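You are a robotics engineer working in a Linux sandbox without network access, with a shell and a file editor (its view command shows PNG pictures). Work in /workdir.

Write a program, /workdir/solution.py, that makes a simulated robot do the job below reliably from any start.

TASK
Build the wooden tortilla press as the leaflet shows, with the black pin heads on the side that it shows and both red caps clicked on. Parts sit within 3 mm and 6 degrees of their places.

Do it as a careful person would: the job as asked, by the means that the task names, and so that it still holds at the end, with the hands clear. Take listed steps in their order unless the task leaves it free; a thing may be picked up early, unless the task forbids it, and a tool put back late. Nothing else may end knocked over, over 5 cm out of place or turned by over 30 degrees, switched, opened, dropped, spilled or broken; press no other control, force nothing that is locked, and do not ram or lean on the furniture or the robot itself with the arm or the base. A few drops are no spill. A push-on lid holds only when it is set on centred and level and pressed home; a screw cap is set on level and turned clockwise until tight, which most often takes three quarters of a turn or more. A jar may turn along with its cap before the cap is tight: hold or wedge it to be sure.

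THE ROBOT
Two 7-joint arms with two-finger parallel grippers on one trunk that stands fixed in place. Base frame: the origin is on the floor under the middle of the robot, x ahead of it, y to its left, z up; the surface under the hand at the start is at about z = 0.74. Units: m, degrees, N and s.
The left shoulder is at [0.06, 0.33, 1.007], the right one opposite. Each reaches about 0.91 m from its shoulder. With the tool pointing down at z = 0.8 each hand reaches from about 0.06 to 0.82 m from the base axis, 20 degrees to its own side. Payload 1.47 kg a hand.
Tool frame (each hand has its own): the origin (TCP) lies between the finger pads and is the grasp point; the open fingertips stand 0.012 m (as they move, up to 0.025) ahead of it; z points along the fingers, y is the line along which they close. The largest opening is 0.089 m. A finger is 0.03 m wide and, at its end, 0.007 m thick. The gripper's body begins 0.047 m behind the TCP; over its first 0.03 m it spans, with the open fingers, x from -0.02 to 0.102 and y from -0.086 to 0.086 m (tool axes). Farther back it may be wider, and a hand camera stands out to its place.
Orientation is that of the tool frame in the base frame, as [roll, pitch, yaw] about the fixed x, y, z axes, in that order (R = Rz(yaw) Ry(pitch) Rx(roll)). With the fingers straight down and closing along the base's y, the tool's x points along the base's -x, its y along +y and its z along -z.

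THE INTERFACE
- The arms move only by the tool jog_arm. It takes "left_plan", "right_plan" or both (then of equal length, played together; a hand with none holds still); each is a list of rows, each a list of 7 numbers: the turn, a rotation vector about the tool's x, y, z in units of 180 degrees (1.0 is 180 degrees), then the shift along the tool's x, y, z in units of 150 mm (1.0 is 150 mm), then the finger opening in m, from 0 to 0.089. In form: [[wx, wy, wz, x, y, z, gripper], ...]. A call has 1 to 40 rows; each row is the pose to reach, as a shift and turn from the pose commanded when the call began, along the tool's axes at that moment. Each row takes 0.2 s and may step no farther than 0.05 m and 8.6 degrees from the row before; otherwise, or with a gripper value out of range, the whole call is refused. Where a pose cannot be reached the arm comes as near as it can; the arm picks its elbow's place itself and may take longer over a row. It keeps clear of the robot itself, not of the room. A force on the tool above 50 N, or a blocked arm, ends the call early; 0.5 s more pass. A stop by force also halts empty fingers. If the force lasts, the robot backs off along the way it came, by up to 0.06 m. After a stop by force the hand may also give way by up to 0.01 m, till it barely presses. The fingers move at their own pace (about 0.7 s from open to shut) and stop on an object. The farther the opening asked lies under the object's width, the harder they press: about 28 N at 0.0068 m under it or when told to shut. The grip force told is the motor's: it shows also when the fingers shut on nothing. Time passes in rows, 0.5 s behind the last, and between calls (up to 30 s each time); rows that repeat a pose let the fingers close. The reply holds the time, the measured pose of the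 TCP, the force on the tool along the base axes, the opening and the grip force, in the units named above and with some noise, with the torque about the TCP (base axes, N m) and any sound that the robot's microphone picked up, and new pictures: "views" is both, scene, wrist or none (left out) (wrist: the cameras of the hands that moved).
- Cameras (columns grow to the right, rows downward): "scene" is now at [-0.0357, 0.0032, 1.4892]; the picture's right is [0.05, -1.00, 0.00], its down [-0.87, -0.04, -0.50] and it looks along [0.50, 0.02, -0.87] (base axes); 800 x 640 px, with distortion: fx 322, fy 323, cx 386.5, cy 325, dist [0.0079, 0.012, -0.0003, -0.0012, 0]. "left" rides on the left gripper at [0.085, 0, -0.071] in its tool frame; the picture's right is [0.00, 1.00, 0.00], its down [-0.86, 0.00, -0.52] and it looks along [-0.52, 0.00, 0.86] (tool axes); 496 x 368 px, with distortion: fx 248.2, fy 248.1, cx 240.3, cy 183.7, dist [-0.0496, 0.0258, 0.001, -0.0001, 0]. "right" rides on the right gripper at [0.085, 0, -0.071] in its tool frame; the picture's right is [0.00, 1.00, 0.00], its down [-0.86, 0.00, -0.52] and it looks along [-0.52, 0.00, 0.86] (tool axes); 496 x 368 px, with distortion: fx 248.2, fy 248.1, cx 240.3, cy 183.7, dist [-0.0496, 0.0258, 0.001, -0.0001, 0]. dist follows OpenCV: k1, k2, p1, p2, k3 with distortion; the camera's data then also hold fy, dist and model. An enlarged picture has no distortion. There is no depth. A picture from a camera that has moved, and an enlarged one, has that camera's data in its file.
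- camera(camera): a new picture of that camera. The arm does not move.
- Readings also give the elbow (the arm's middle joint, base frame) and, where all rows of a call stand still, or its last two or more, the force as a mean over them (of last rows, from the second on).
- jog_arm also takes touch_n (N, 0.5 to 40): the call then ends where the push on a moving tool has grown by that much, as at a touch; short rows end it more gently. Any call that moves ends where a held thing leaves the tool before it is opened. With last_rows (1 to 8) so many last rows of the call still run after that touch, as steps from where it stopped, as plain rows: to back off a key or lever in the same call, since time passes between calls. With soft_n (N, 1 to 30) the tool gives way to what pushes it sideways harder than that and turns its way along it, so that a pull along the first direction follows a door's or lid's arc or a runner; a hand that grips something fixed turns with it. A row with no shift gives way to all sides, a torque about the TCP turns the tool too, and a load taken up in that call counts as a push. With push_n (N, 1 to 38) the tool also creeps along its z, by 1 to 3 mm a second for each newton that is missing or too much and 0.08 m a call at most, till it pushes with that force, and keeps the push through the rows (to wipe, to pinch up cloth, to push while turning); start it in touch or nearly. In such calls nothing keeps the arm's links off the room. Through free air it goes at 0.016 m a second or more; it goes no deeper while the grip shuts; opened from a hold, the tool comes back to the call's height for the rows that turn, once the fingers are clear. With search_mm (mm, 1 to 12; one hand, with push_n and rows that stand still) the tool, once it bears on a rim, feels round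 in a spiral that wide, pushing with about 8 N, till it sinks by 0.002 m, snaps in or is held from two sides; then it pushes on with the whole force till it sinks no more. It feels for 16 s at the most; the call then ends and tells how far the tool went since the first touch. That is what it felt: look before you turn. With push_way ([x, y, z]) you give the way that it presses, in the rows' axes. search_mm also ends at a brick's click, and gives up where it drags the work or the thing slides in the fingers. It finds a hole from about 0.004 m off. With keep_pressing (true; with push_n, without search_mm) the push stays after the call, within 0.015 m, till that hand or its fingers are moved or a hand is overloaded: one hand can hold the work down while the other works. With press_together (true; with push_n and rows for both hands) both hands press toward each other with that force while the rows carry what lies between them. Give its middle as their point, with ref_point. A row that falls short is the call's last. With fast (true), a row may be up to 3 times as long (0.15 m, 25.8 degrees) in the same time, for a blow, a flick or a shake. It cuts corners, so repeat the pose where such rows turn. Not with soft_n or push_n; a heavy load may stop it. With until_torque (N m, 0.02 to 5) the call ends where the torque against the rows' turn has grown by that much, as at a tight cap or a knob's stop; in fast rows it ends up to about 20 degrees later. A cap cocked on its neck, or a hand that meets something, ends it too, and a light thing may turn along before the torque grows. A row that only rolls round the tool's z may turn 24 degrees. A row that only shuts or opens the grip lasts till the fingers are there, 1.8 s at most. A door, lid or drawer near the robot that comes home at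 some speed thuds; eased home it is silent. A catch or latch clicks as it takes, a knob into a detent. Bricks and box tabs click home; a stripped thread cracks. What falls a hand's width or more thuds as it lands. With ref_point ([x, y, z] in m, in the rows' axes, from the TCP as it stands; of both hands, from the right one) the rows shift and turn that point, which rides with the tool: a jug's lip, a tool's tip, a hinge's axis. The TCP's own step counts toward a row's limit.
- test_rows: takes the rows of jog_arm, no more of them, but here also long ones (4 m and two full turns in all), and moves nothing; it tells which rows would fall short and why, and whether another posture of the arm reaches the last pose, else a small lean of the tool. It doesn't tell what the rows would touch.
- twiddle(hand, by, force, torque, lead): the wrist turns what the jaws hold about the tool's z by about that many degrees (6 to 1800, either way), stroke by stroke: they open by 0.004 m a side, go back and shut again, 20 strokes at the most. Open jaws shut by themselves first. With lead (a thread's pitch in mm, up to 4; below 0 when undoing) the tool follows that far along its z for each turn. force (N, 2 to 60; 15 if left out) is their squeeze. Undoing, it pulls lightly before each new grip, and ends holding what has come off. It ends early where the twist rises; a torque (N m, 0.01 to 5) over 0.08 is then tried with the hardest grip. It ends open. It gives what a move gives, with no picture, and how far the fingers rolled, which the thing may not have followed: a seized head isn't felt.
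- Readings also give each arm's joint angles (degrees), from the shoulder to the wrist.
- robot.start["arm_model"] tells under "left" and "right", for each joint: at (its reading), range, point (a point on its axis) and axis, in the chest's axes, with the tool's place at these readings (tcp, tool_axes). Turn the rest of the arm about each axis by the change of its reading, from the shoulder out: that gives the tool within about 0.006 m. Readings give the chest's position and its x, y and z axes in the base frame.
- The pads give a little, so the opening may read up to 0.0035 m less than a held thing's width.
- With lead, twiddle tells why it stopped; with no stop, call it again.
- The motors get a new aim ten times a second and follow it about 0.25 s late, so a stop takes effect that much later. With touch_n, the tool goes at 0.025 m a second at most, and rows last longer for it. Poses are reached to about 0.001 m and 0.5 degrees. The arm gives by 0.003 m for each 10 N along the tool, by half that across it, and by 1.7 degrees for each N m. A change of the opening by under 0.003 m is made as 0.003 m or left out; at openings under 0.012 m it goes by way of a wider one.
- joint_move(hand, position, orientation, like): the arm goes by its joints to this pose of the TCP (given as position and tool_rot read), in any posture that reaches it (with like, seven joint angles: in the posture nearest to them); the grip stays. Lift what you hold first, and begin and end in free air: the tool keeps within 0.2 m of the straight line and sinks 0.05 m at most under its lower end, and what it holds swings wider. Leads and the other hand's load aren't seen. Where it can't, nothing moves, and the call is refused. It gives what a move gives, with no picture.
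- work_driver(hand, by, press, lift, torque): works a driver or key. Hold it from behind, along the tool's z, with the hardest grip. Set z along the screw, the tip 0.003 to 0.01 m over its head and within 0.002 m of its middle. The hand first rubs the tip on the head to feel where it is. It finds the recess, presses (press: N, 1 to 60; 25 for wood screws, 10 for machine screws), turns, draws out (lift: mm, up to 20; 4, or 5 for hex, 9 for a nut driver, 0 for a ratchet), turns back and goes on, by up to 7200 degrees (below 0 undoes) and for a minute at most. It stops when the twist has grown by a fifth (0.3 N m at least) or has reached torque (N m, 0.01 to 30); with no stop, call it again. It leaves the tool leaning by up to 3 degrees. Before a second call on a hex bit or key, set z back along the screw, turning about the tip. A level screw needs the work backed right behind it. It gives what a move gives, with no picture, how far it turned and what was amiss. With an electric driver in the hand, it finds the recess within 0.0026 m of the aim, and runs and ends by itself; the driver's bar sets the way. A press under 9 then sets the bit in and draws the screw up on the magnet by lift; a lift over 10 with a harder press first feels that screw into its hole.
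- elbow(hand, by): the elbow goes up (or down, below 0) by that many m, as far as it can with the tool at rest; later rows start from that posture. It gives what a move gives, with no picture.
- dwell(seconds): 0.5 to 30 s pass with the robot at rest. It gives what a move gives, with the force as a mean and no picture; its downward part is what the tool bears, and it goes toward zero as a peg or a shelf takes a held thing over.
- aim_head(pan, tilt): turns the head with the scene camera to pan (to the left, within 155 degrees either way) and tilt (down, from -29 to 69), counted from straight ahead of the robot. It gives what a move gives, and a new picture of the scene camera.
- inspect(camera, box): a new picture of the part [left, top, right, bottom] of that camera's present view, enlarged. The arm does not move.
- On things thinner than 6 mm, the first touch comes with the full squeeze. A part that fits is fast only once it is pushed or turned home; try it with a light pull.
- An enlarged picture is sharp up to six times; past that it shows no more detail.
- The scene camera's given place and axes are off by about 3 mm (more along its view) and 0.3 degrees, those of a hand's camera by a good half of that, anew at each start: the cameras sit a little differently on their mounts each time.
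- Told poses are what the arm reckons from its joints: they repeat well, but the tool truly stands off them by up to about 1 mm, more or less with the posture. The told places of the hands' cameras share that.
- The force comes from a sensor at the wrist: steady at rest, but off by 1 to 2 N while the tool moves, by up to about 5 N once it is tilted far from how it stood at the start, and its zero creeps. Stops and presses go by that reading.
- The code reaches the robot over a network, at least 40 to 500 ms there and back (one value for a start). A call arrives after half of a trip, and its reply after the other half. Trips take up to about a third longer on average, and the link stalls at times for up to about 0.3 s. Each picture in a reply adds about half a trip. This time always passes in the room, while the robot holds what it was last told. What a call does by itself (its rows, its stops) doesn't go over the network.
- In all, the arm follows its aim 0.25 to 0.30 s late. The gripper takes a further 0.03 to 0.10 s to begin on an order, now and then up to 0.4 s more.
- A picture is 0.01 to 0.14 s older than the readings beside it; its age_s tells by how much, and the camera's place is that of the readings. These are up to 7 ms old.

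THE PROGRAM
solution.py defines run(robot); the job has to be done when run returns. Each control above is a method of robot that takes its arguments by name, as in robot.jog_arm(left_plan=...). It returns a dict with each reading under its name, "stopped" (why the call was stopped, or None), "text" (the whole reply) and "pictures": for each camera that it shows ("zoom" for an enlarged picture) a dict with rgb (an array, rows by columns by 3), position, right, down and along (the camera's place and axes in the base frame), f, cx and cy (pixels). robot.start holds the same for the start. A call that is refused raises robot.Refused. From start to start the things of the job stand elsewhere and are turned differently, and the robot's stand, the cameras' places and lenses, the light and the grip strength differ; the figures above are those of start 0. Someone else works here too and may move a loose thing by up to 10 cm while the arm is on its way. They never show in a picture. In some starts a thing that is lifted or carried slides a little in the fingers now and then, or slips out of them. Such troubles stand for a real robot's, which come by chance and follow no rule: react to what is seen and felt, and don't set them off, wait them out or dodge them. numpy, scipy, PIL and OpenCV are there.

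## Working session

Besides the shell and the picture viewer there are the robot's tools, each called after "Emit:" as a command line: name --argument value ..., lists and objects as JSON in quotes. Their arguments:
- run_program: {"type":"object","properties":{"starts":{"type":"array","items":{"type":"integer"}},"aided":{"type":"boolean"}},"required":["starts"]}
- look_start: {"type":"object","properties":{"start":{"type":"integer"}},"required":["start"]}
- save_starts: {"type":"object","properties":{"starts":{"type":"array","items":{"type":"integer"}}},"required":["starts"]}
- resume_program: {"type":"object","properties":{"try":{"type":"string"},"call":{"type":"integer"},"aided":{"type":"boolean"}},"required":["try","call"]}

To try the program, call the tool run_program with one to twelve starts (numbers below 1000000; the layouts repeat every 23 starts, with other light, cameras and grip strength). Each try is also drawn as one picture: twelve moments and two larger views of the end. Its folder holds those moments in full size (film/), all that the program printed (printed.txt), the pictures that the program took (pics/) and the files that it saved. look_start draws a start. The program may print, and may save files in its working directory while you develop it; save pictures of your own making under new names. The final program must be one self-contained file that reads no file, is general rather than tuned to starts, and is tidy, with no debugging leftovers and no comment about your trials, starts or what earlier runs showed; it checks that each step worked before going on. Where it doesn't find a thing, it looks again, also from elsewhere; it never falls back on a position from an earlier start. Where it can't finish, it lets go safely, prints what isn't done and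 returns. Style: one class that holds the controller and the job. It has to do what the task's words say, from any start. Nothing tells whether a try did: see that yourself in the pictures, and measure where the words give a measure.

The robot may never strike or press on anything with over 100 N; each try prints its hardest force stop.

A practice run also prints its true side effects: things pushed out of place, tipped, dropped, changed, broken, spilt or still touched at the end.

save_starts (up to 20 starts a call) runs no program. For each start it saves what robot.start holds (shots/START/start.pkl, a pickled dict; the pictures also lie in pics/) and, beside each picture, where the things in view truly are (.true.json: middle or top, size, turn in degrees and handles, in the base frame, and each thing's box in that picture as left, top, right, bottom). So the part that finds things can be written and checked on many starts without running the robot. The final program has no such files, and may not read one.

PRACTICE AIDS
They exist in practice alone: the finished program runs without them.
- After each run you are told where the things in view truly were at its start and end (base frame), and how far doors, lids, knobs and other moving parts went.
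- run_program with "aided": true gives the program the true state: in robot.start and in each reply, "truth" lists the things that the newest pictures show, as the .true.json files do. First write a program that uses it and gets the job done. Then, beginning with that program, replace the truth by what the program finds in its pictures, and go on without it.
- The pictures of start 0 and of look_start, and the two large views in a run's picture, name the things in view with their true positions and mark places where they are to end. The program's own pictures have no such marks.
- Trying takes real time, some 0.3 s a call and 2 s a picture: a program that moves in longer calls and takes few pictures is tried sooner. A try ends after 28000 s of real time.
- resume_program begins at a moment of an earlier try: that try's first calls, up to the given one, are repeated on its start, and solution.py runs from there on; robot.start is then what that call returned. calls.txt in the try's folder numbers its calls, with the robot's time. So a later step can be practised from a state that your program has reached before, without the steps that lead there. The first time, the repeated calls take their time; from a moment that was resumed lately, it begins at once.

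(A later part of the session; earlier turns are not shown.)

```bash
cd /workdir/dev; wc -l *.py; ls /workdir; cat mk
```

```text
    49 base.py
    39 c1.py
    28 c2.py
    29 c3.py
    33 carve.py
    69 debug.py
    31 e1.py
    27 e2.py
    33 e3.py
    52 e4.py
    36 e5.py
    26 e6.py
    18 e7.py
     8 ed.py
   307 geo.py
   112 grips.py
   306 job.py
    30 kin.py
    13 l1.py
    38 lab.py
    34 m1.py
    25 m2.py
    17 m3.py
    44 meas.py
    11 mont.py
   348 motion.py
   141 plan.py
    11 q.py
    16 r1.py
    16 r2.py
    20 r3.py
     8 r4.py
    19 replay.py
    28 rp.py
   271 sight.py
    14 t1.py
    21 t2.py
    44 t3.py
    29 t4.py
    24 t5.py
     5 tr.py
    36 util.py
     6 v1.py
    15 v2.py
    14 v3.py
    15 v4.py
    15 v5.py
   376 vision.py
    16 z1.py
  2923 total
__pycache__
dev
pics
runs
shots
solution.py
start0
#!/bin/bash
cd /workdir/dev; cat geo.py grips.py sight.py motion.py vision.py plan.py job.py debug.py > ../solution.py; python3 -m py_compile ../solution.py && echo built
```

Emit:
run_program --starts '[105,112,117,98,102,107]'

```text
start 105: the program ran to its end; ended at 757 s after 439 calls; force stops 0; side effects: none; picture: runs/018_start105/film.png
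truly, at the start (base frame, m): press board middle [0.699, 0.123, 0.754], turned 96.0 degrees; short hinge post middle [0.362, 0.325, 0.776], turned -23.0 degrees; tall lever post middle [0.497, 0.288, 0.789], turned 119.0 degrees; tall lever post middle [0.726, 0.441, 0.789], turned -43.0 degrees; painted press lid middle [0.678, -0.106, 0.762], turned -88.0 degrees; press lever middle [0.695, -0.381, 0.752], turned -176.0 degrees; steel pin middle [0.636, 0.429, 0.756], turned 7.0 degrees; steel pin middle [0.576, 0.422, 0.756], turned 7.0 degrees; red end cap middle [0.83, 0.321, 0.749], turned -36.0 degrees; red end cap middle [0.734, 0.366, 0.749], turned 144.0 degrees; leaflet middle [0.385, 0.016, 0.873], turned 79.0 degrees; pin rest middle [0.606, 0.421, 0.748], turned 97.0 degrees; parts block middle [0.67, 0.27, 0.753], turned 90.0 degrees
truly, at the end (base frame, m): press board middle [0.703, 0.126, 0.754], turned 96.0 degrees; short hinge post middle [0.606, 0.091, 0.78], turned -84.0 degrees; short hinge post middle [0.601, 0.139, 0.78], turned -83.0 degrees; tall lever post middle [0.805, 0.112, 0.793], turned -85.0 degrees; tall lever post middle [0.8, 0.161, 0.793], turned -85.0 degrees; painted press lid middle [0.685, 0.124, 0.79], turned 96.0 degrees; press lever middle [0.689, 0.126, 0.824], turned 95.0 degrees; steel pin middle [0.802, 0.139, 0.823], turned 6.0 degrees; steel pin middle [0.602, 0.119, 0.799], turned 6.0 degrees; red end cap middle [0.807, 0.092, 0.823], turned -174.0 degrees; red end cap middle [0.607, 0.073, 0.799], turned -174.0 degrees
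The press is built.

start 112: the program ran to its end; ended at 682 s after 385 calls; force stops 0; side effects: none; picture: runs/018_start112/film.png
truly, at the start (base frame, m): press board middle [0.56, -0.045, 0.754], turned -88.0 degrees; short hinge post middle [0.466, -0.164, 0.776], turned -33.0 degrees; short hinge post middle [0.736, -0.119, 0.776], turned 137.0 degrees; tall lever post middle [0.724, -0.345, 0.789], turned 32.0 degrees; tall lever post middle [0.4, -0.159, 0.789], turned 155.0 degrees; painted press lid middle [0.665, 0.148, 0.762], turned -99.0 degrees; press lever middle [0.457, 0.345, 0.752], turned 4.0 degrees; steel pin middle [0.516, -0.363, 0.756], turned -143.0 degrees; steel pin middle [0.564, -0.327, 0.756], turned -143.0 degrees; red end cap middle [0.588, -0.448, 0.749], turned -122.0 degrees; red end cap middle [0.785, -0.084, 0.749], turned -60.0 degrees; parts block middle [0.58, -0.22, 0.753], turned -90.0 degrees; pin rest middle [0.537, -0.341, 0.748], turned -54.0 degrees; leaflet middle [0.93, -0.132, 0.873], turned -90.0 degrees
truly, at the end (base frame, m): press board middle [0.561, -0.045, 0.754], turned -89.0 degrees; short hinge post middle [0.661, -0.018, 0.78], turned -89.0 degrees; short hinge post middle [0.662, -0.067, 0.78], turned -89.0 degrees; tall lever post middle [0.461, -0.023, 0.793], turned -89.0 degrees; tall lever post middle [0.463, -0.072, 0.793], turned -89.0 degrees; painted press lid middle [0.58, -0.044, 0.79], turned -88.0 degrees; press lever middle [0.577, -0.045, 0.824], turned -89.0 degrees; steel pin middle [0.463, -0.051, 0.823], turned -179.0 degrees; steel pin middle [0.661, -0.045, 0.799], turned -178.0 degrees; red end cap middle [0.462, -0.004, 0.823], turned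 -179.0 degrees; red end cap middle [0.66, 0.002, 0.799], turned 1.0 degrees
The press is built.

start 117: the program ran to its end; ended at 673 s after 363 calls; force stops 0; side effects: none; picture: runs/018_start117/film.png
truly, at the start (base frame, m): press board middle [0.651, -0.026, 0.754], turned 97.0 degrees; short hinge post middle [0.828, -0.103, 0.776], turned -75.0 degrees; short hinge post middle [0.804, 0.284, 0.776], turned -70.0 degrees; tall lever post middle [0.633, 0.356, 0.789], turned -164.0 degrees; tall lever post middle [0.736, 0.195, 0.789], turned -16.0 degrees; painted press lid middle [0.686, -0.292, 0.762], turned -139.0 degrees; press lever middle [0.582, -0.525, 0.752], turned -77.0 degrees; steel pin middle [0.616, 0.249, 0.756], turned -9.0 degrees; steel pin middle [0.557, 0.259, 0.756], turned -9.0 degrees; red end cap middle [0.745, 0.278, 0.749], turned 11.0 degrees; red end cap middle [0.571, 0.362, 0.749], turned -173.0 degrees; leaflet middle [0.372, -0.096, 0.873], turned 95.0 degrees; pin rest middle [0.585, 0.249, 0.748], turned 81.0 degrees; parts block middle [0.67, 0.12, 0.753], turned 90.0 degrees
truly, at the end (base frame, m): press board middle [0.651, -0.026, 0.754], turned 97.0 degrees; short hinge post middle [0.556, -0.063, 0.78], turned 97.0 degrees; short hinge post middle [0.55, -0.014, 0.78], turned 97.0 degrees; tall lever post middle [0.754, -0.038, 0.793], turned -82.0 degrees; tall lever post middle [0.748, 0.011, 0.793], turned -82.0 degrees; painted press lid middle [0.635, -0.029, 0.79], turned 97.0 degrees; press lever middle [0.64, -0.03, 0.824], turned 98.0 degrees; steel pin middle [0.553, -0.036, 0.799], turned 7.0 degrees; steel pin middle [0.751, -0.01, 0.823], turned 9.0 degrees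; red end cap middle [0.559, -0.082, 0.799], turned 7.0 degrees; red end cap middle [0.757, -0.057, 0.824], turned 7.0 degrees
The press is built.

start 98: the program ran to its end; ended at 697 s after 351 calls; force stops 0; side effects: none; picture: runs/018_start98/film.png
truly, at the start (base frame, m): press board middle [0.613, 0.043, 0.754], turned -94.0 degrees; short hinge post middle [0.739, -0.194, 0.776], turned 54.0 degrees; short hinge post middle [0.499, -0.071, 0.757], turned 72.0 degrees; tall lever post middle [0.62, 0.16, 0.789], turned -81.0 degrees; tall lever post middle [0.693, -0.286, 0.789], turned 173.0 degrees; painted press lid middle [0.578, 0.27, 0.762], turned -90.0 degrees; press lever middle [0.558, 0.464, 0.752], turned 122.0 degrees; steel pin middle [0.531, -0.251, 0.756], turned 179.0 degrees; steel pin middle [0.591, -0.252, 0.756], turned 179.0 degrees; red end cap middle [0.468, -0.199, 0.749], turned 96.0 degrees; red end cap middle [0.4, -0.018, 0.749], turned 24.0 degrees; parts block middle [0.58, -0.12, 0.753], turned -90.0 degrees; pin rest middle [0.562, -0.247, 0.748], turned -91.0 degrees
truly, at the end (base frame, m): press board middle [0.613, 0.043, 0.754], turned -94.0 degrees; short hinge post middle [0.712, 0.012, 0.78], turned 86.0 degrees; short hinge post middle [0.715, 0.061, 0.78], turned -93.0 degrees; tall lever post middle [0.515, 0.074, 0.793], turned 87.0 degrees; tall lever post middle [0.512, 0.025, 0.793], turned -93.0 degrees; painted press lid middle [0.632, 0.042, 0.79], turned -93.0 degrees; press lever middle [0.628, 0.044, 0.824], turned -93.0 degrees; steel pin middle [0.713, 0.033, 0.799], turned 176.0 degrees; steel pin middle [0.514, 0.047, 0.823], turned 177.0 degrees; red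 end cap middle [0.716, 0.08, 0.799], turned -4.0 degrees; red end cap middle [0.517, 0.094, 0.823], turned -4.0 degrees
Setback: the cap is not where it was.
The press is built.

start 102: the program ran to its end; ended at 745 s after 402 calls; force stops 0; side effects: none; picture: runs/018_start102/film.png
truly, at the start (base frame, m): press board middle [0.568, -0.063, 0.754], turned -90.0 degrees; short hinge post middle [0.735, -0.161, 0.776], turned 135.0 degrees; short hinge post middle [0.545, -0.281, 0.776], turned 147.0 degrees; tall lever post middle [0.735, -0.099, 0.789], turned 145.0 degrees; tall lever post middle [0.491, -0.142, 0.777], turned 90.0 degrees; painted press lid middle [0.611, 0.158, 0.762], turned 111.0 degrees; press lever middle [0.619, 0.411, 0.752], turned -74.0 degrees; steel pin middle [0.616, -0.403, 0.756], turned -157.0 degrees; steel pin middle [0.671, -0.379, 0.756], turned -157.0 degrees; red end cap middle [0.506, -0.383, 0.749], turned -65.0 degrees; red end cap middle [0.41, -0.139, 0.749], turned -135.0 degrees; parts block middle [0.58, -0.221, 0.753], turned -90.0 degrees; pin rest middle [0.643, -0.387, 0.748], turned -67.0 degrees; leaflet middle [0.903, -0.05, 0.873], turned -80.0 degrees
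truly, at the end (base frame, m): press board middle [0.567, -0.062, 0.754], turned -90.0 degrees; short hinge post middle [0.667, -0.087, 0.78], turned 90.0 degrees; short hinge post middle [0.667, -0.038, 0.78], turned 90.0 degrees; tall lever post middle [0.468, -0.086, 0.793], turned 90.0 degrees; tall lever post middle [0.468, -0.038, 0.793], turned 90.0 degrees; painted press lid middle [0.585, -0.062, 0.79], turned -90.0 degrees; press lever middle [0.582, -0.063, 0.824], turned -90.0 degrees; steel pin middle [0.666, -0.065, 0.799], turned 180.0 degrees; steel pin middle [0.468, -0.065, 0.823], turned 180.0 degrees; red end cap middle [0.468, -0.018, 0.823], turned 180.0 degrees; red end cap middle [0.667, -0.018, 0.799], turned 0.0 degrees
Setback: the lid is not where it was.
The press is built.

start 107: the program ran to its end; ended at 712 s after 323 calls; force stops 0; side effects: none; picture: runs/018_start107/film.png
truly, at the start (base frame, m): press board middle [0.519, 0.043, 0.754], turned 77.0 degrees; short hinge post middle [0.667, -0.188, 0.776], turned 2.0 degrees; short hinge post middle [0.526, -0.308, 0.776], turned 73.0 degrees; tall lever post middle [0.734, -0.157, 0.789], turned -151.0 degrees; tall lever post middle [0.732, -0.009, 0.789], turned -141.0 degrees; painted press lid middle [0.601, 0.266, 0.762], turned -98.0 degrees; press lever middle [0.574, 0.428, 0.752], turned -100.0 degrees; steel pin middle [0.523, -0.224, 0.756], turned -179.0 degrees; steel pin middle [0.583, -0.222, 0.756], turned -179.0 degrees; red end cap middle [0.549, -0.366, 0.749], turned -128.0 degrees; red end cap middle [0.446, -0.18, 0.749], turned -77.0 degrees; pin rest middle [0.553, -0.218, 0.748], turned -89.0 degrees; parts block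 middle [0.58, -0.12, 0.753], turned -90.0 degrees
truly, at the end (base frame, m): press board middle [0.516, 0.044, 0.754], turned 78.0 degrees; short hinge post middle [0.609, -0.001, 0.78], turned 78.0 degrees; short hinge post middle [0.619, 0.047, 0.78], turned -102.0 degrees; tall lever post middle [0.414, 0.042, 0.793], turned 78.0 degrees; tall lever post middle [0.424, 0.09, 0.793], turned 78.0 degrees; painted press lid middle [0.535, 0.04, 0.79], turned -102.0 degrees; press lever middle [0.531, 0.042, 0.824], turned -102.0 degrees; steel pin middle [0.419, 0.063, 0.823], turned 168.0 degrees; steel pin middle [0.613, 0.02, 0.799], turned 168.0 degrees; red end cap middle [0.429, 0.109, 0.823], turned -12.0 degrees; red end cap middle [0.624, 0.066, 0.799], turned -12.0 degrees
The press is built.
```

View /workdir/runs/018_start105/film.png

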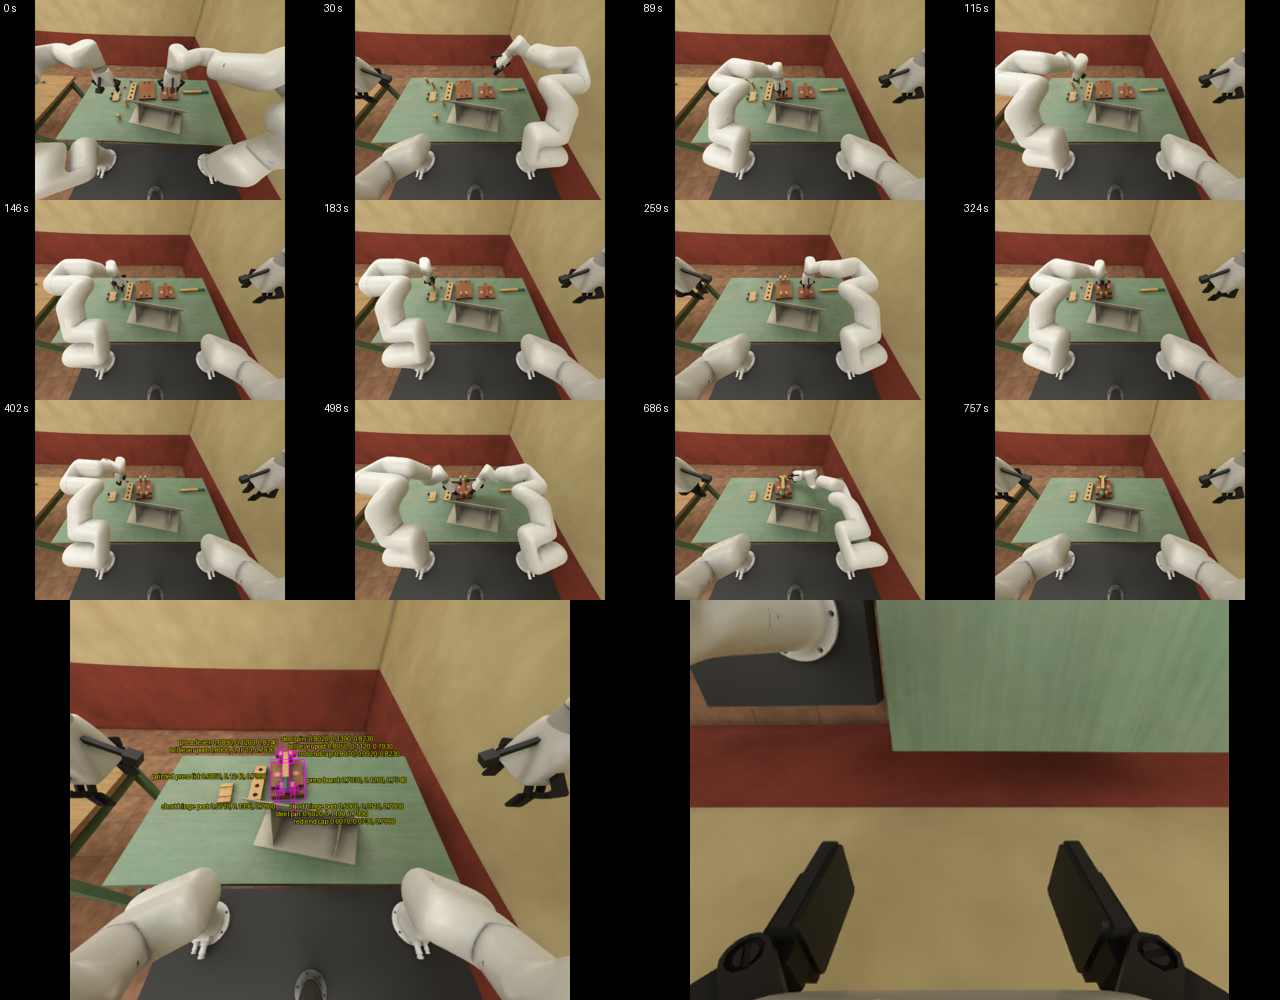

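```bash
cd /workdir/dev; cat geo.py grips.py
```

```text
"""Builds the wooden tortilla press with both arms.

Every part is known by its shape. The cameras find the parts by fitting these shapes to the
pictures, an arm model picks grips and paths that touch nothing else, and each joint is aimed
by measuring the held part and its seat in the same picture. Lengths are in m unless marked.
"""
import itertools
from types import SimpleNamespace as Record

import cv2
import numpy as np
from scipy.sparse.csgraph import dijkstra
from scipy.spatial.transform import Rotation

MM = 1e-3
TABLE = 0.74
HANDS = ("left", "right")
X, Y, Z = np.eye(3)
GREEN, PALE, BROWN, RED, DARK, GREY, TEAL, PAPER = range(8)


# ---------------------------------------------------------------- poses

def shift(x=0.0, y=0.0, z=0.0):
    pose = np.eye(4)
    pose[:3, 3] = x, y, z
    return pose


def turn(axis, degrees):
    pose = np.eye(4)
    pose[:3, :3] = Rotation.from_rotvec(unit(axis) * np.radians(degrees)).as_matrix()
    return pose


def frame(origin, y, z):
    """The pose (or poses) with this origin and these y and z axes."""
    columns = np.stack(np.broadcast_arrays(np.cross(y, z), y, z, origin), -1)
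    pose = np.tile(np.eye(4), columns.shape[:-2] + (1, 1))
    pose[..., :3, :] = columns
    return pose


def nudge(step):
    """The pose for a shift step[:3] and a rotation vector step[3:]."""
    pose = shift(*step[:3])
    pose[:3, :3] = Rotation.from_rotvec(step[3:]).as_matrix()
    return pose


def between(a, b):
    """The shift and rotation vector that lead from pose a to pose b, in a's axes."""
    delta = inverse(a) @ b
    return np.concatenate([delta[:3, 3], Rotation.from_matrix(delta[:3, :3]).as_rotvec()])


def turned(thing, axis, degrees):
    """A copy of a thing, turned about its middle."""
    middle = shift(*carry(thing.pose, thing.shape.middle[None])[0])
    pose = middle @ turn(axis, degrees) @ inverse(middle) @ thing.pose
    return Record(kind=thing.kind, shape=thing.shape, pose=pose)


def inverse(pose):
    return np.linalg.inv(pose)


def carry(pose, points):
    return points @ np.swapaxes(pose[..., :3, :3], -1, -2) + pose[..., None, :3, 3]


def length(v):
    return np.linalg.norm(v, axis=-1)


def unit(v):
    return np.asarray(v, float) / np.maximum(length(v), 1e-12)[..., None]


def spread(low, high, step):
    """The middles of equal pieces of the range, each about step long."""
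    count = max(1, int(round((high - low) / step)))
    return low + (np.arange(count) + 0.5) * (high - low) / count


# ---------------------------------------------------------------- shapes (given in mm)
# A piece has a bounding box, edge points (place, direction, the normals on both sides, whether
# it is a crease) and skin points (place, normal, colour, area).

def edge_points(places, along, side_a, side_b, crease=True):
    columns = [np.broadcast_to(c, np.shape(places)) for c in (places, along, side_a, side_b)]
    return np.column_stack(columns + [np.full(len(places), float(crease))])


def block(xs, ys, zs, colour, pose=np.eye(4)):
    bounds = np.array([xs, ys, zs], float)
    middle, half = bounds.mean(1), (bounds[:, 1] - bounds[:, 0]) / 2
    edges, skin = [], []
    for i, j, k in ((0, 1, 2), (1, 2, 0), (2, 0, 1)):
        u, v, w = np.eye(3)[[i, j, k]]
        run = spread(-half[i], half[i], max(2.0, half[i] / 14))[:, None] * u
        for a, b in itertools.product((-1, 1), repeat=2):
            edges.append(edge_points(middle + run + a * half * v + b * half * w, u, a * v, b * w))
        step = max(5.0, half.max() / 6)
        face = [a * v + b * w for a in spread(-half[j], half[j], step)
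                for b in spread(-half[k], half[k], step)]
        area = 4 * half[j] * half[k] / len(face)
        skin += [[*(middle + s * half * u + p), *(s * u), colour, area]
                 for p in face for s in (-1, 1)]
    edges, skin = np.vstack(edges), np.array(skin)
    edges[:, :12] = (edges[:, :12].reshape(-1, 4, 3) @ pose[:3, :3].T).reshape(-1, 12)
    skin[:, :6] = (skin[:, :6].reshape(-1, 2, 3) @ pose[:3, :3].T).reshape(-1, 6)
    return Record(pose=pose @ shift(*middle * MM), half=half * MM, edges=edges, skin=skin)


def lathe(profile, colour, axis=Z, foot=(0, 0, 0)):
    """A turned piece; the profile lists (height, radius) from one end to the other."""
    across = unit(np.cross(axis, Y))
    angles = np.radians(np.arange(0, 360, 7.5))[:, None]
    ring = lambda a: np.cos(a) * across + np.sin(a) * np.cross(axis, across)
    out, half_step = ring(angles), np.radians(3.75)
    path = np.array([(profile[0][0], 0), *profile, (profile[-1][0], 0)], float)
    slopes = unit(np.diff(path, axis=0))
    normal = lambda k, radial: slopes[k, 0] * radial - slopes[k, 1] * axis
    edges, skin = [], []
    for k in range(len(slopes)):
        (h0, r0), (h1, r1) = path[k], path[k + 1]
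        if k:
            crease = slopes[k] @ slopes[k - 1] < 0.9
            edges.append(edge_points(foot + h0 * axis + r0 * out, np.cross(axis, out),
                                     normal(k - 1, out), normal(k, out), crease))
        span = length(path[k + 1] - path[k])
        for t in spread(0, 1, max(2.0, span / 24) / span) if h1 > h0 else []:
            places = foot + (h0 + t * (h1 - h0)) * axis + (r0 + t * (r1 - r0)) * out
            edges.append(edge_points(places, slopes[k, 0] * axis + slopes[k, 1] * out,
                                     normal(k, ring(angles - half_step)),
                                     normal(k, ring(angles + half_step)), False))
        bands = spread(0, 1, max(5.0, span / 8) / span)
        for t in bands:
            radius = r0 + t * (r1 - r0)
            places = foot + (h0 + t * (h1 - h0)) * axis + radius * out[::4]
            area = np.pi * radius * span / len(bands) / 6
            skin.append(np.column_stack([places, normal(k, out[::4]), [[colour, area]] * 12]))
    low, high, radius = path[0, 0], path[-1, 0], path[:, 1].max()
    half = np.where(np.abs(axis) > 0.5, (high - low) / 2, radius)
    return Record(pose=shift(*(foot + axis * (low + high) / 2) * MM), half=half * MM,
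                  edges=np.vstack(edges), skin=np.vstack(skin))


def paintwork(xs, ys, z, colour):
    """A patch of colour, which has no edges of its own."""
    patch = block(xs, ys, (z - 0.1, z), colour)
    patch.edges = patch.edges[:0]
    return patch


def round_mark(middle, normal, radius):
    u = unit(np.cross(normal, X))
    angles = np.radians(np.arange(0, 360, 15))[:, None]
    out = np.cos(angles) * u + np.sin(angles) * np.cross(normal, u)
    return edge_points(middle + radius * out, np.cross(normal, out), normal, normal)


def groove(height, radius):
    angles = np.radians(np.arange(0, 360, 5))[:, None]
    out = np.cos(angles) * X + np.sin(angles) * Y
    return edge_points(height * Z + radius * out, np.cross(Z, out), out, out)


def square_mark(middle, half):
    run = spread(-half, half, 2.0)[:, None]
    return np.vstack([edge_points(middle + run * u + half * np.cross(Z, u), u, Z, Z)
                      for u in (X, Y, -X, -Y)])


def shape(pieces, marks=()):
    """Joins pieces and the outlines of holes in the first of them to one thing."""
    edges = np.vstack([p.edges for p in pieces] + list(marks))
    skin = np.vstack([p.skin for p in pieces])
    edge_of = [i for i, p in enumerate(pieces) for _ in p.edges]
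    return Record(
        poses=np.array([p.pose for p in pieces]), halves=np.array([p.half for p in pieces]),
        edge=edges[:, :3] * MM, along=edges[:, 3:6], side_a=edges[:, 6:9], side_b=edges[:, 9:12],
        crease=edges[:, 12] > 0, edge_of=np.array(edge_of + [0] * (len(edges) - len(edge_of))),
        skin=skin[:, :3] * MM, normal=skin[:, 3:6], colour=skin[:, 6].astype(int),
        area=skin[:, 7], skin_of=np.array([i for i, p in enumerate(pieces) for _ in p.skin]),
        colours=np.array([int(p.skin[0, 6]) for p in pieces]),
        middle=np.average(skin[:, :3], 0, skin[:, 7]) * MM)


def bore(x, z, half_width):
    return [round_mark(np.array([x, s * half_width, z]), s * Y, 4.7) for s in (-1, 1)]


def post(height, bore_height):
    return shape([block((-17, 17), (-9, 9), (24, height), PALE),
                  block((-7.5, 7.5), (-7.5, 7.5), (0, 24), PALE)], bore(0, bore_height, 9))


# The press's frame is the board's: x toward the hinge, the pin heads toward -y. Posts, lid and
# lever share these axes. A pin's z runs from under its head to its tip, a cap's into its mouth.
SHAPES = {
    "board": shape([block((-125, 125), (-80, 80), (0, 28), BROWN)],
                   [square_mark(np.array([x, y, 28]), 8.05)
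                    for x in (-100, 100) for y in (-24.8, 24.8)]),
    "short post": post(72, 56),
    "tall post": post(98, 80),
    "lid": shape([block((-70, 114), (-15, 15), (20, 44), BROWN),
                  block((-78, 82), (-80, 80), (0, 20), BROWN),
                  paintwork((-19, 19), (28, 66), 20, RED),
                  paintwork((-19, 19), (-66, -28), 20, RED)], bore(100, 32, 15)),
    "lever": shape([block((-117, 70), (-15, 15), (0, 24), PALE),
                    lathe([(70, 9), (95, 11.5), (132, 11.5), (141, 8), (145, 3)], TEAL, X,
                          (0, 0, 12))], bore(-100, 12, 15)),
    "pin": shape([lathe([(-18, 8), (-15, 11), (0, 11)], DARK),
                  lathe([(0, 4), (77.7, 4), (79, 2.7)], GREY)]),
    "cap": shape([lathe([(0, 11), (15, 11), (18, 8)], RED)],
                 [round_mark(0 * Z, -Z, 4.4)] * 2 + [groove(10.7, 11)]),
    "block": shape([block((-115, 115), (-30, 30), (0, 26), PALE)],
                   [round_mark(np.array([x, 0, 26]), Z, 11.2) for x in (-87, -29, 29, 87)]),
    "rest": shape([block((-60, 60), (-30, 30), (0, 17), PALE)]),
    "leaflet": shape([block((-2, 0), (-210, 210), (0, 304), PAPER, turn(Y, -30)),
                      block((-190, -2), (-210, 210), (0, 2), PAPER)]),
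    "open fingers": shape([block((-14.2, 14.8), sorted((s * y0, s * y1)), zs, DARK) for s in (-1, 1)
                           for y0, y1, zs in ((44.4, 47.2, (-26, 10.4)), (47.2, 52.7, (-1, 11)))]),
}


def hand_boxes(opening):
    """Boxes (x, y, z ranges in mm, tool frame) that hold the gripper; its fingers come first."""
    inner = opening / MM / 2
    link = inner - 9
    tip = np.sqrt(55 ** 2 - link ** 2) - 30
    elbow = 74 - 0.1 * (tip - 12) + 0.55 * (inner - 22)
    sides = [((-15, 15), (inner, inner + 7), (tip - 38, tip)),
             ((-15, 15), (inner + 7, inner + 13), (tip - 38, tip - 10)),
             ((-17, 17), (inner, inner + 19), (tip - 62, tip - 34)),
             ((-17, 17), (inner + 19, inner + 37), (-75, tip - 48)),
             ((-8, 8), (40, elbow), (-90, tip - 63))]
    boxes = [(x, sorted(s * np.array(y)), z) for x, y, z in sides for s in (-1, 1)]
    boxes += [((-22, 28), (-56, 56), (-80, -48)), ((-38, 38), (-55, 55), (-150, -80)),
              ((-53, -30), (-22, 22), (-118, -80)), ((70, 106), (-15, 15), (-99, -64)),
              ((36, 75), (-6, 6), (-122, -88))]
    return np.array(boxes, float) * MM


# ---------------------------------------------------------------- boxes and cameras

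def solids(things):
    """The boxes of these things, as poses and half sizes."""
    if not things:
        return np.zeros((0, 4, 4)), np.zeros((0, 3))
    return (np.concatenate([t.pose @ t.shape.poses for t in things]),
            np.concatenate([t.shape.halves for t in things]))


def box_set(ranges):
    """Poses and half sizes of boxes that are given by their x, y and z ranges."""
    return frame(ranges.mean(-1), Y, Z), (ranges[..., 1] - ranges[..., 0]) / 2


def box_gaps(poses_a, halves_a, poses_b, halves_b):
    """How far paired boxes are apart at least, by their separating axes; below 0 they overlap."""
    a, b = np.swapaxes(poses_a[:, :3, :3], 1, 2), np.swapaxes(poses_b[:, :3, :3], 1, 2)
    axes = np.concatenate([a, b, np.cross(a[:, :, None], b[:, None]).reshape(-1, 9, 3)], 1)
    apart = np.abs(axes @ (poses_b - poses_a)[:, :3, 3:])
    for poses, halves in ((poses_a, halves_a), (poses_b, halves_b)):
        apart -= np.abs(axes @ poses[:, :3, :3]) @ halves[..., None]
    size = length(axes)
    return np.where(size > 1e-3, apart[..., 0] / np.maximum(size, 1e-3), -np.inf).max(1)


def clearance(poses, halves, fixed_poses, fixed_halves, cap=0.03):
    """The least gap, up to cap, between each row of moving boxes and a set of fixed boxes."""
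    least = np.full(len(poses), cap)
    local = carry(inverse(fixed_poses), poses[..., :3, 3].reshape(-1, 3))
    rough = length(np.maximum(np.abs(local) - fixed_halves[:, None], 0))
    near = rough.reshape(len(fixed_poses), *poses.shape[:2]) < length(halves) + cap
    fixed, row, box = np.nonzero(near)
    np.minimum.at(least, row, box_gaps(poses[row, box], halves[box],
                                       fixed_poses[fixed], fixed_halves[fixed]))
    return least


def ray_entries(eye, points, poses, halves):
    """For each box (or eye) and point: at which share of the way from the eye to the point the box
    is entered, or inf."""
    into = inverse(poses)
    start = carry(into, eye[..., None, :])
    way = carry(into, points) - start
    way[np.abs(way) < 1e-12] = 1e-12
    a, b = (-halves[:, None] - start) / way, (halves[:, None] - start) / way
    near, far = np.minimum(a, b).max(-1), np.maximum(a, b).min(-1)
    return np.where((near < far) & (far > 0), near, np.inf)


def project(view, points):
    """Pixels and depths of points in a view."""
    local = (points - view.pose[:3, 3]) @ view.pose[:3, :3]
    depth = local[..., 2]
    return local[..., :2] / np.maximum(depth, 1e-3)[..., None] * view.f + view.centre, depth


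def rays(view, pixels):
    """The ways along which pixels look, each one unit deep."""
    flat = (pixels - view.centre) / view.f
    return np.concatenate([flat, np.ones_like(flat[..., :1])], -1) @ view.pose[:3, :3].T


# ---------------------------------------------------------------- grips and seats (given in mm)

def grip_set(closing, width, patch, down, angles, bounds, cost=0.0):
    """Tool poses in a part's frame, leaning by the angles from the way down. The pads cover as
    much of the patch as they can while their corners stay within bounds(approach)."""
    patch = np.array(list(itertools.product(*[spread(*r, 1.5) for r in patch])))
    offsets = np.array(list(itertools.product(np.arange(-22, 22.5), [0], np.arange(-32, 12.5))))
    corners = np.array(list(itertools.product((-15, 15), [0], (-12, 25))))
    poses, costs = [], []
    for angle, flip in itertools.product(angles, (1, -1)):
        base = frame(patch.mean(0), flip * closing, turn(closing, angle)[:3, :3] @ down)
        low, high = np.array(bounds(base[:3, 2]), float).T
        reach = carry(base, offsets[:, None] + corners)
        allowed = offsets[((reach >= low) & (reach <= high)).all((1, 2))]
        local = carry(inverse(base), patch) - allowed[:, None]
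        inside = np.minimum(15 - np.abs(local[..., 0]), 18.5 - np.abs(local[..., 2] - 6.5))
        cover = np.clip(inside / 4, 0, 1).mean(1) - 1e-3 * length(allowed + [0, 0, 6.5])
        if cover.max() > 0.06:
            poses.append(base @ shift(*allowed[cover.argmax()]))
            poses[-1][:3, 3] *= MM
            costs.append(cost + 2 * (1 - cover.max()))
    return Record(poses=np.array(poses), costs=np.array(costs), width=width * MM)


ANY = (-999, 999)


def post_grips(height):
    """Grips at the top, and dearer ones along the length for a post that lies in a tight spot."""
    def grips(halves, patch, span, angles, cost):
        def bounds(approach):
            return [(-999, s) if a > 0.7 else (-s, 999) if a < -0.7 else ANY
                    for a, s in zip(approach, (14, 6))] + [span]

        x, y = halves
        return [grip_set(Y, 2 * y, [(-x, x), (0, 0), patch], -Z, angles, bounds, cost),
                grip_set(X, 2 * x, [(0, 0), (-y, y), patch], -Z, angles, bounds, cost)]

    body, peg = (17, 9), (7.5, 7.5)
    return [*grips(body, (height - 41, height - 8), (height - 43, 999), (0, 15, 30, 42), 0),
            *grips(body, (height - 26, height), (height - 34, 999), (0, 15, 30, 42, 56, 70, 90), 0.8),
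            *grips(body, (height - 13, height), (height - 14, 999), (0, 30, 56, 90), 2.2),
            *grips(body, (24, 44), (-999, 50), (90, 135), 2),
            *grips(peg, (0, 20), (-999, 22), (90,), 3)]


LEANS = (0, -10, 10, -20, 20, -30, 30, -42, 42)
GRIPS = {
    "short post": post_grips(72),
    "tall post": post_grips(98),
    "lid": [grip_set(Y, 30, [(-9, 21), (0, 0), (22, 44)], -Z, LEANS,
                     lambda _: [ANY, ANY, (23, 999)])],
    "lever": [grip_set(Y, 30, [(-20, 10), (0, 0), (2, 24)], -Z, LEANS,
                       lambda _: [ANY, ANY, (3, 999)])],
    "pin": [grip_set(Y, 22, [(0, 0), (0, 0), (-15, -2)], X, (0, -15, -30),
                     lambda _, deep=deep: [(-999, deep), ANY, (-999, -2.6)], cost)
            for deep, cost in ((13, 0), (8.3, 0.5), (5.8, 1.5))],
    "cap": [grip_set(Y, 22, [(0, 0), (0, 0), (low, 15)], -Z, angles, lambda _, b=bounds: b, cost)
            for angles, low, bounds, cost in (
                ((0, 20, 35, 45, 55, 65), 2, [ANY, ANY, (2.6, 999)], 0),
                ((65, 69), 2, [(-10, 999), ANY, (2.6, 999)], 0),
                ((16, 20, 90), 2, [(-8.3, 999), ANY, (2.6, 999)], 0.5),
                ((155, 160, 180), 0, [(-8.3, 999), ANY, (-999, 15.3)], 0.5))],
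}


def push_set(end, way):
    """Poses in which the front edge of the shut fingertips bears on the middle of a part's end."""
    poses = [frame(end * MM * Z, flip * Y, turn(Y, way * angle)[:3, :3] @ Z * way)
             for angle in (25, 40, 55, 70) for flip in (1, -1)]
    poses = [p @ shift(-14.5 * MM * np.sign(way * p[2, 0]), 0, -24 * MM) for p in poses]
    return Record(poses=np.array(poses), costs=np.repeat([0.3, 0, 0, 0.2], 2), width=0)


PUSHES = {"pin": push_set(-18, 1), "cap": push_set(18, -1)}
FINGER_GAP = 7 * MM
LIFT = np.outer([0.02, 0.045, 0.075, 0.11], Z)
HALF_TURNS = np.array([turn(Z, 0), turn(Z, 180)])
LIKE_POSES = {"short post": HALF_TURNS, "tall post": HALF_TURNS, "lid": HALF_TURNS[:1],
              "lever": HALF_TURNS[:1], "pin": np.array([turn(Z, a) for a in range(0, 360, 8)]),
              "cap": np.array([turn(Z, a) for a in range(0, 360, 15)])}


def seat(kind, place, way, entry, stroke, touch, joint=None, guides=(), aside=0):
    """Where a part goes in the press and its way in. So far before its place it first meets
    something (entry) and is clear of everything (stroke). It is fed with up to touch newtons,
    aside by so much in x, to the joint that it makes with its guides."""
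    pose = frame(np.array(place) * MM, *((Y, Z) if way[2] else (X, Y)))
    return Record(kind=kind, pose=pose, way=way, entry=entry * MM, stroke=stroke * MM, touch=touch,
                  joint=np.array(joint or place) * MM, guides=guides, aside=aside * MM * X,
                  seen=pose, part=None, failed=False, clicked=False, pushes=0)


def leaflet_steps():
    """The seats in the order of the leaflet; those of one step may be filled in any order."""
    def pin_and_cap(x, z, guides):
        pin = seat("pin", (x, -33.8, z), Y, 79, 92, 3, (x, 0, z), guides)
        return [[pin], [seat("cap", (x, 33.8, z), -Y, 11.4, 30, 4, (x, 44, z), [pin])]]

    short, tall = ([seat(kind, (x, y, 4), -Z, 24, 40, 4) for y in (-24.8, 24.8)]
                   for kind, x in (("short post", 100), ("tall post", -100)))
    lid = seat("lid", (0, 0, 28), -Z, 48, 85, 4, (100, 0, 60), short, aside=-2)
    lever = seat("lever", (0, 0, 72), -Z, 30, 45, 4, (-100, 0, 84), tall)
    return [short, tall, [lid], *pin_and_cap(100, 60, short + [lid]),
            [lever], *pin_and_cap(-100, 84, tall + [lever])]


# Offsets across the way in at which a part is tried, one after the other.
PROBES = np.array([(0, 0)] * 2 + [(r * np.cos(a), r * np.sin(a)) for r in (1.2, 2.4)
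                                  for a in np.radians([90, 270, 0, 180, 45, 225, 135, 315])]) * MM
```

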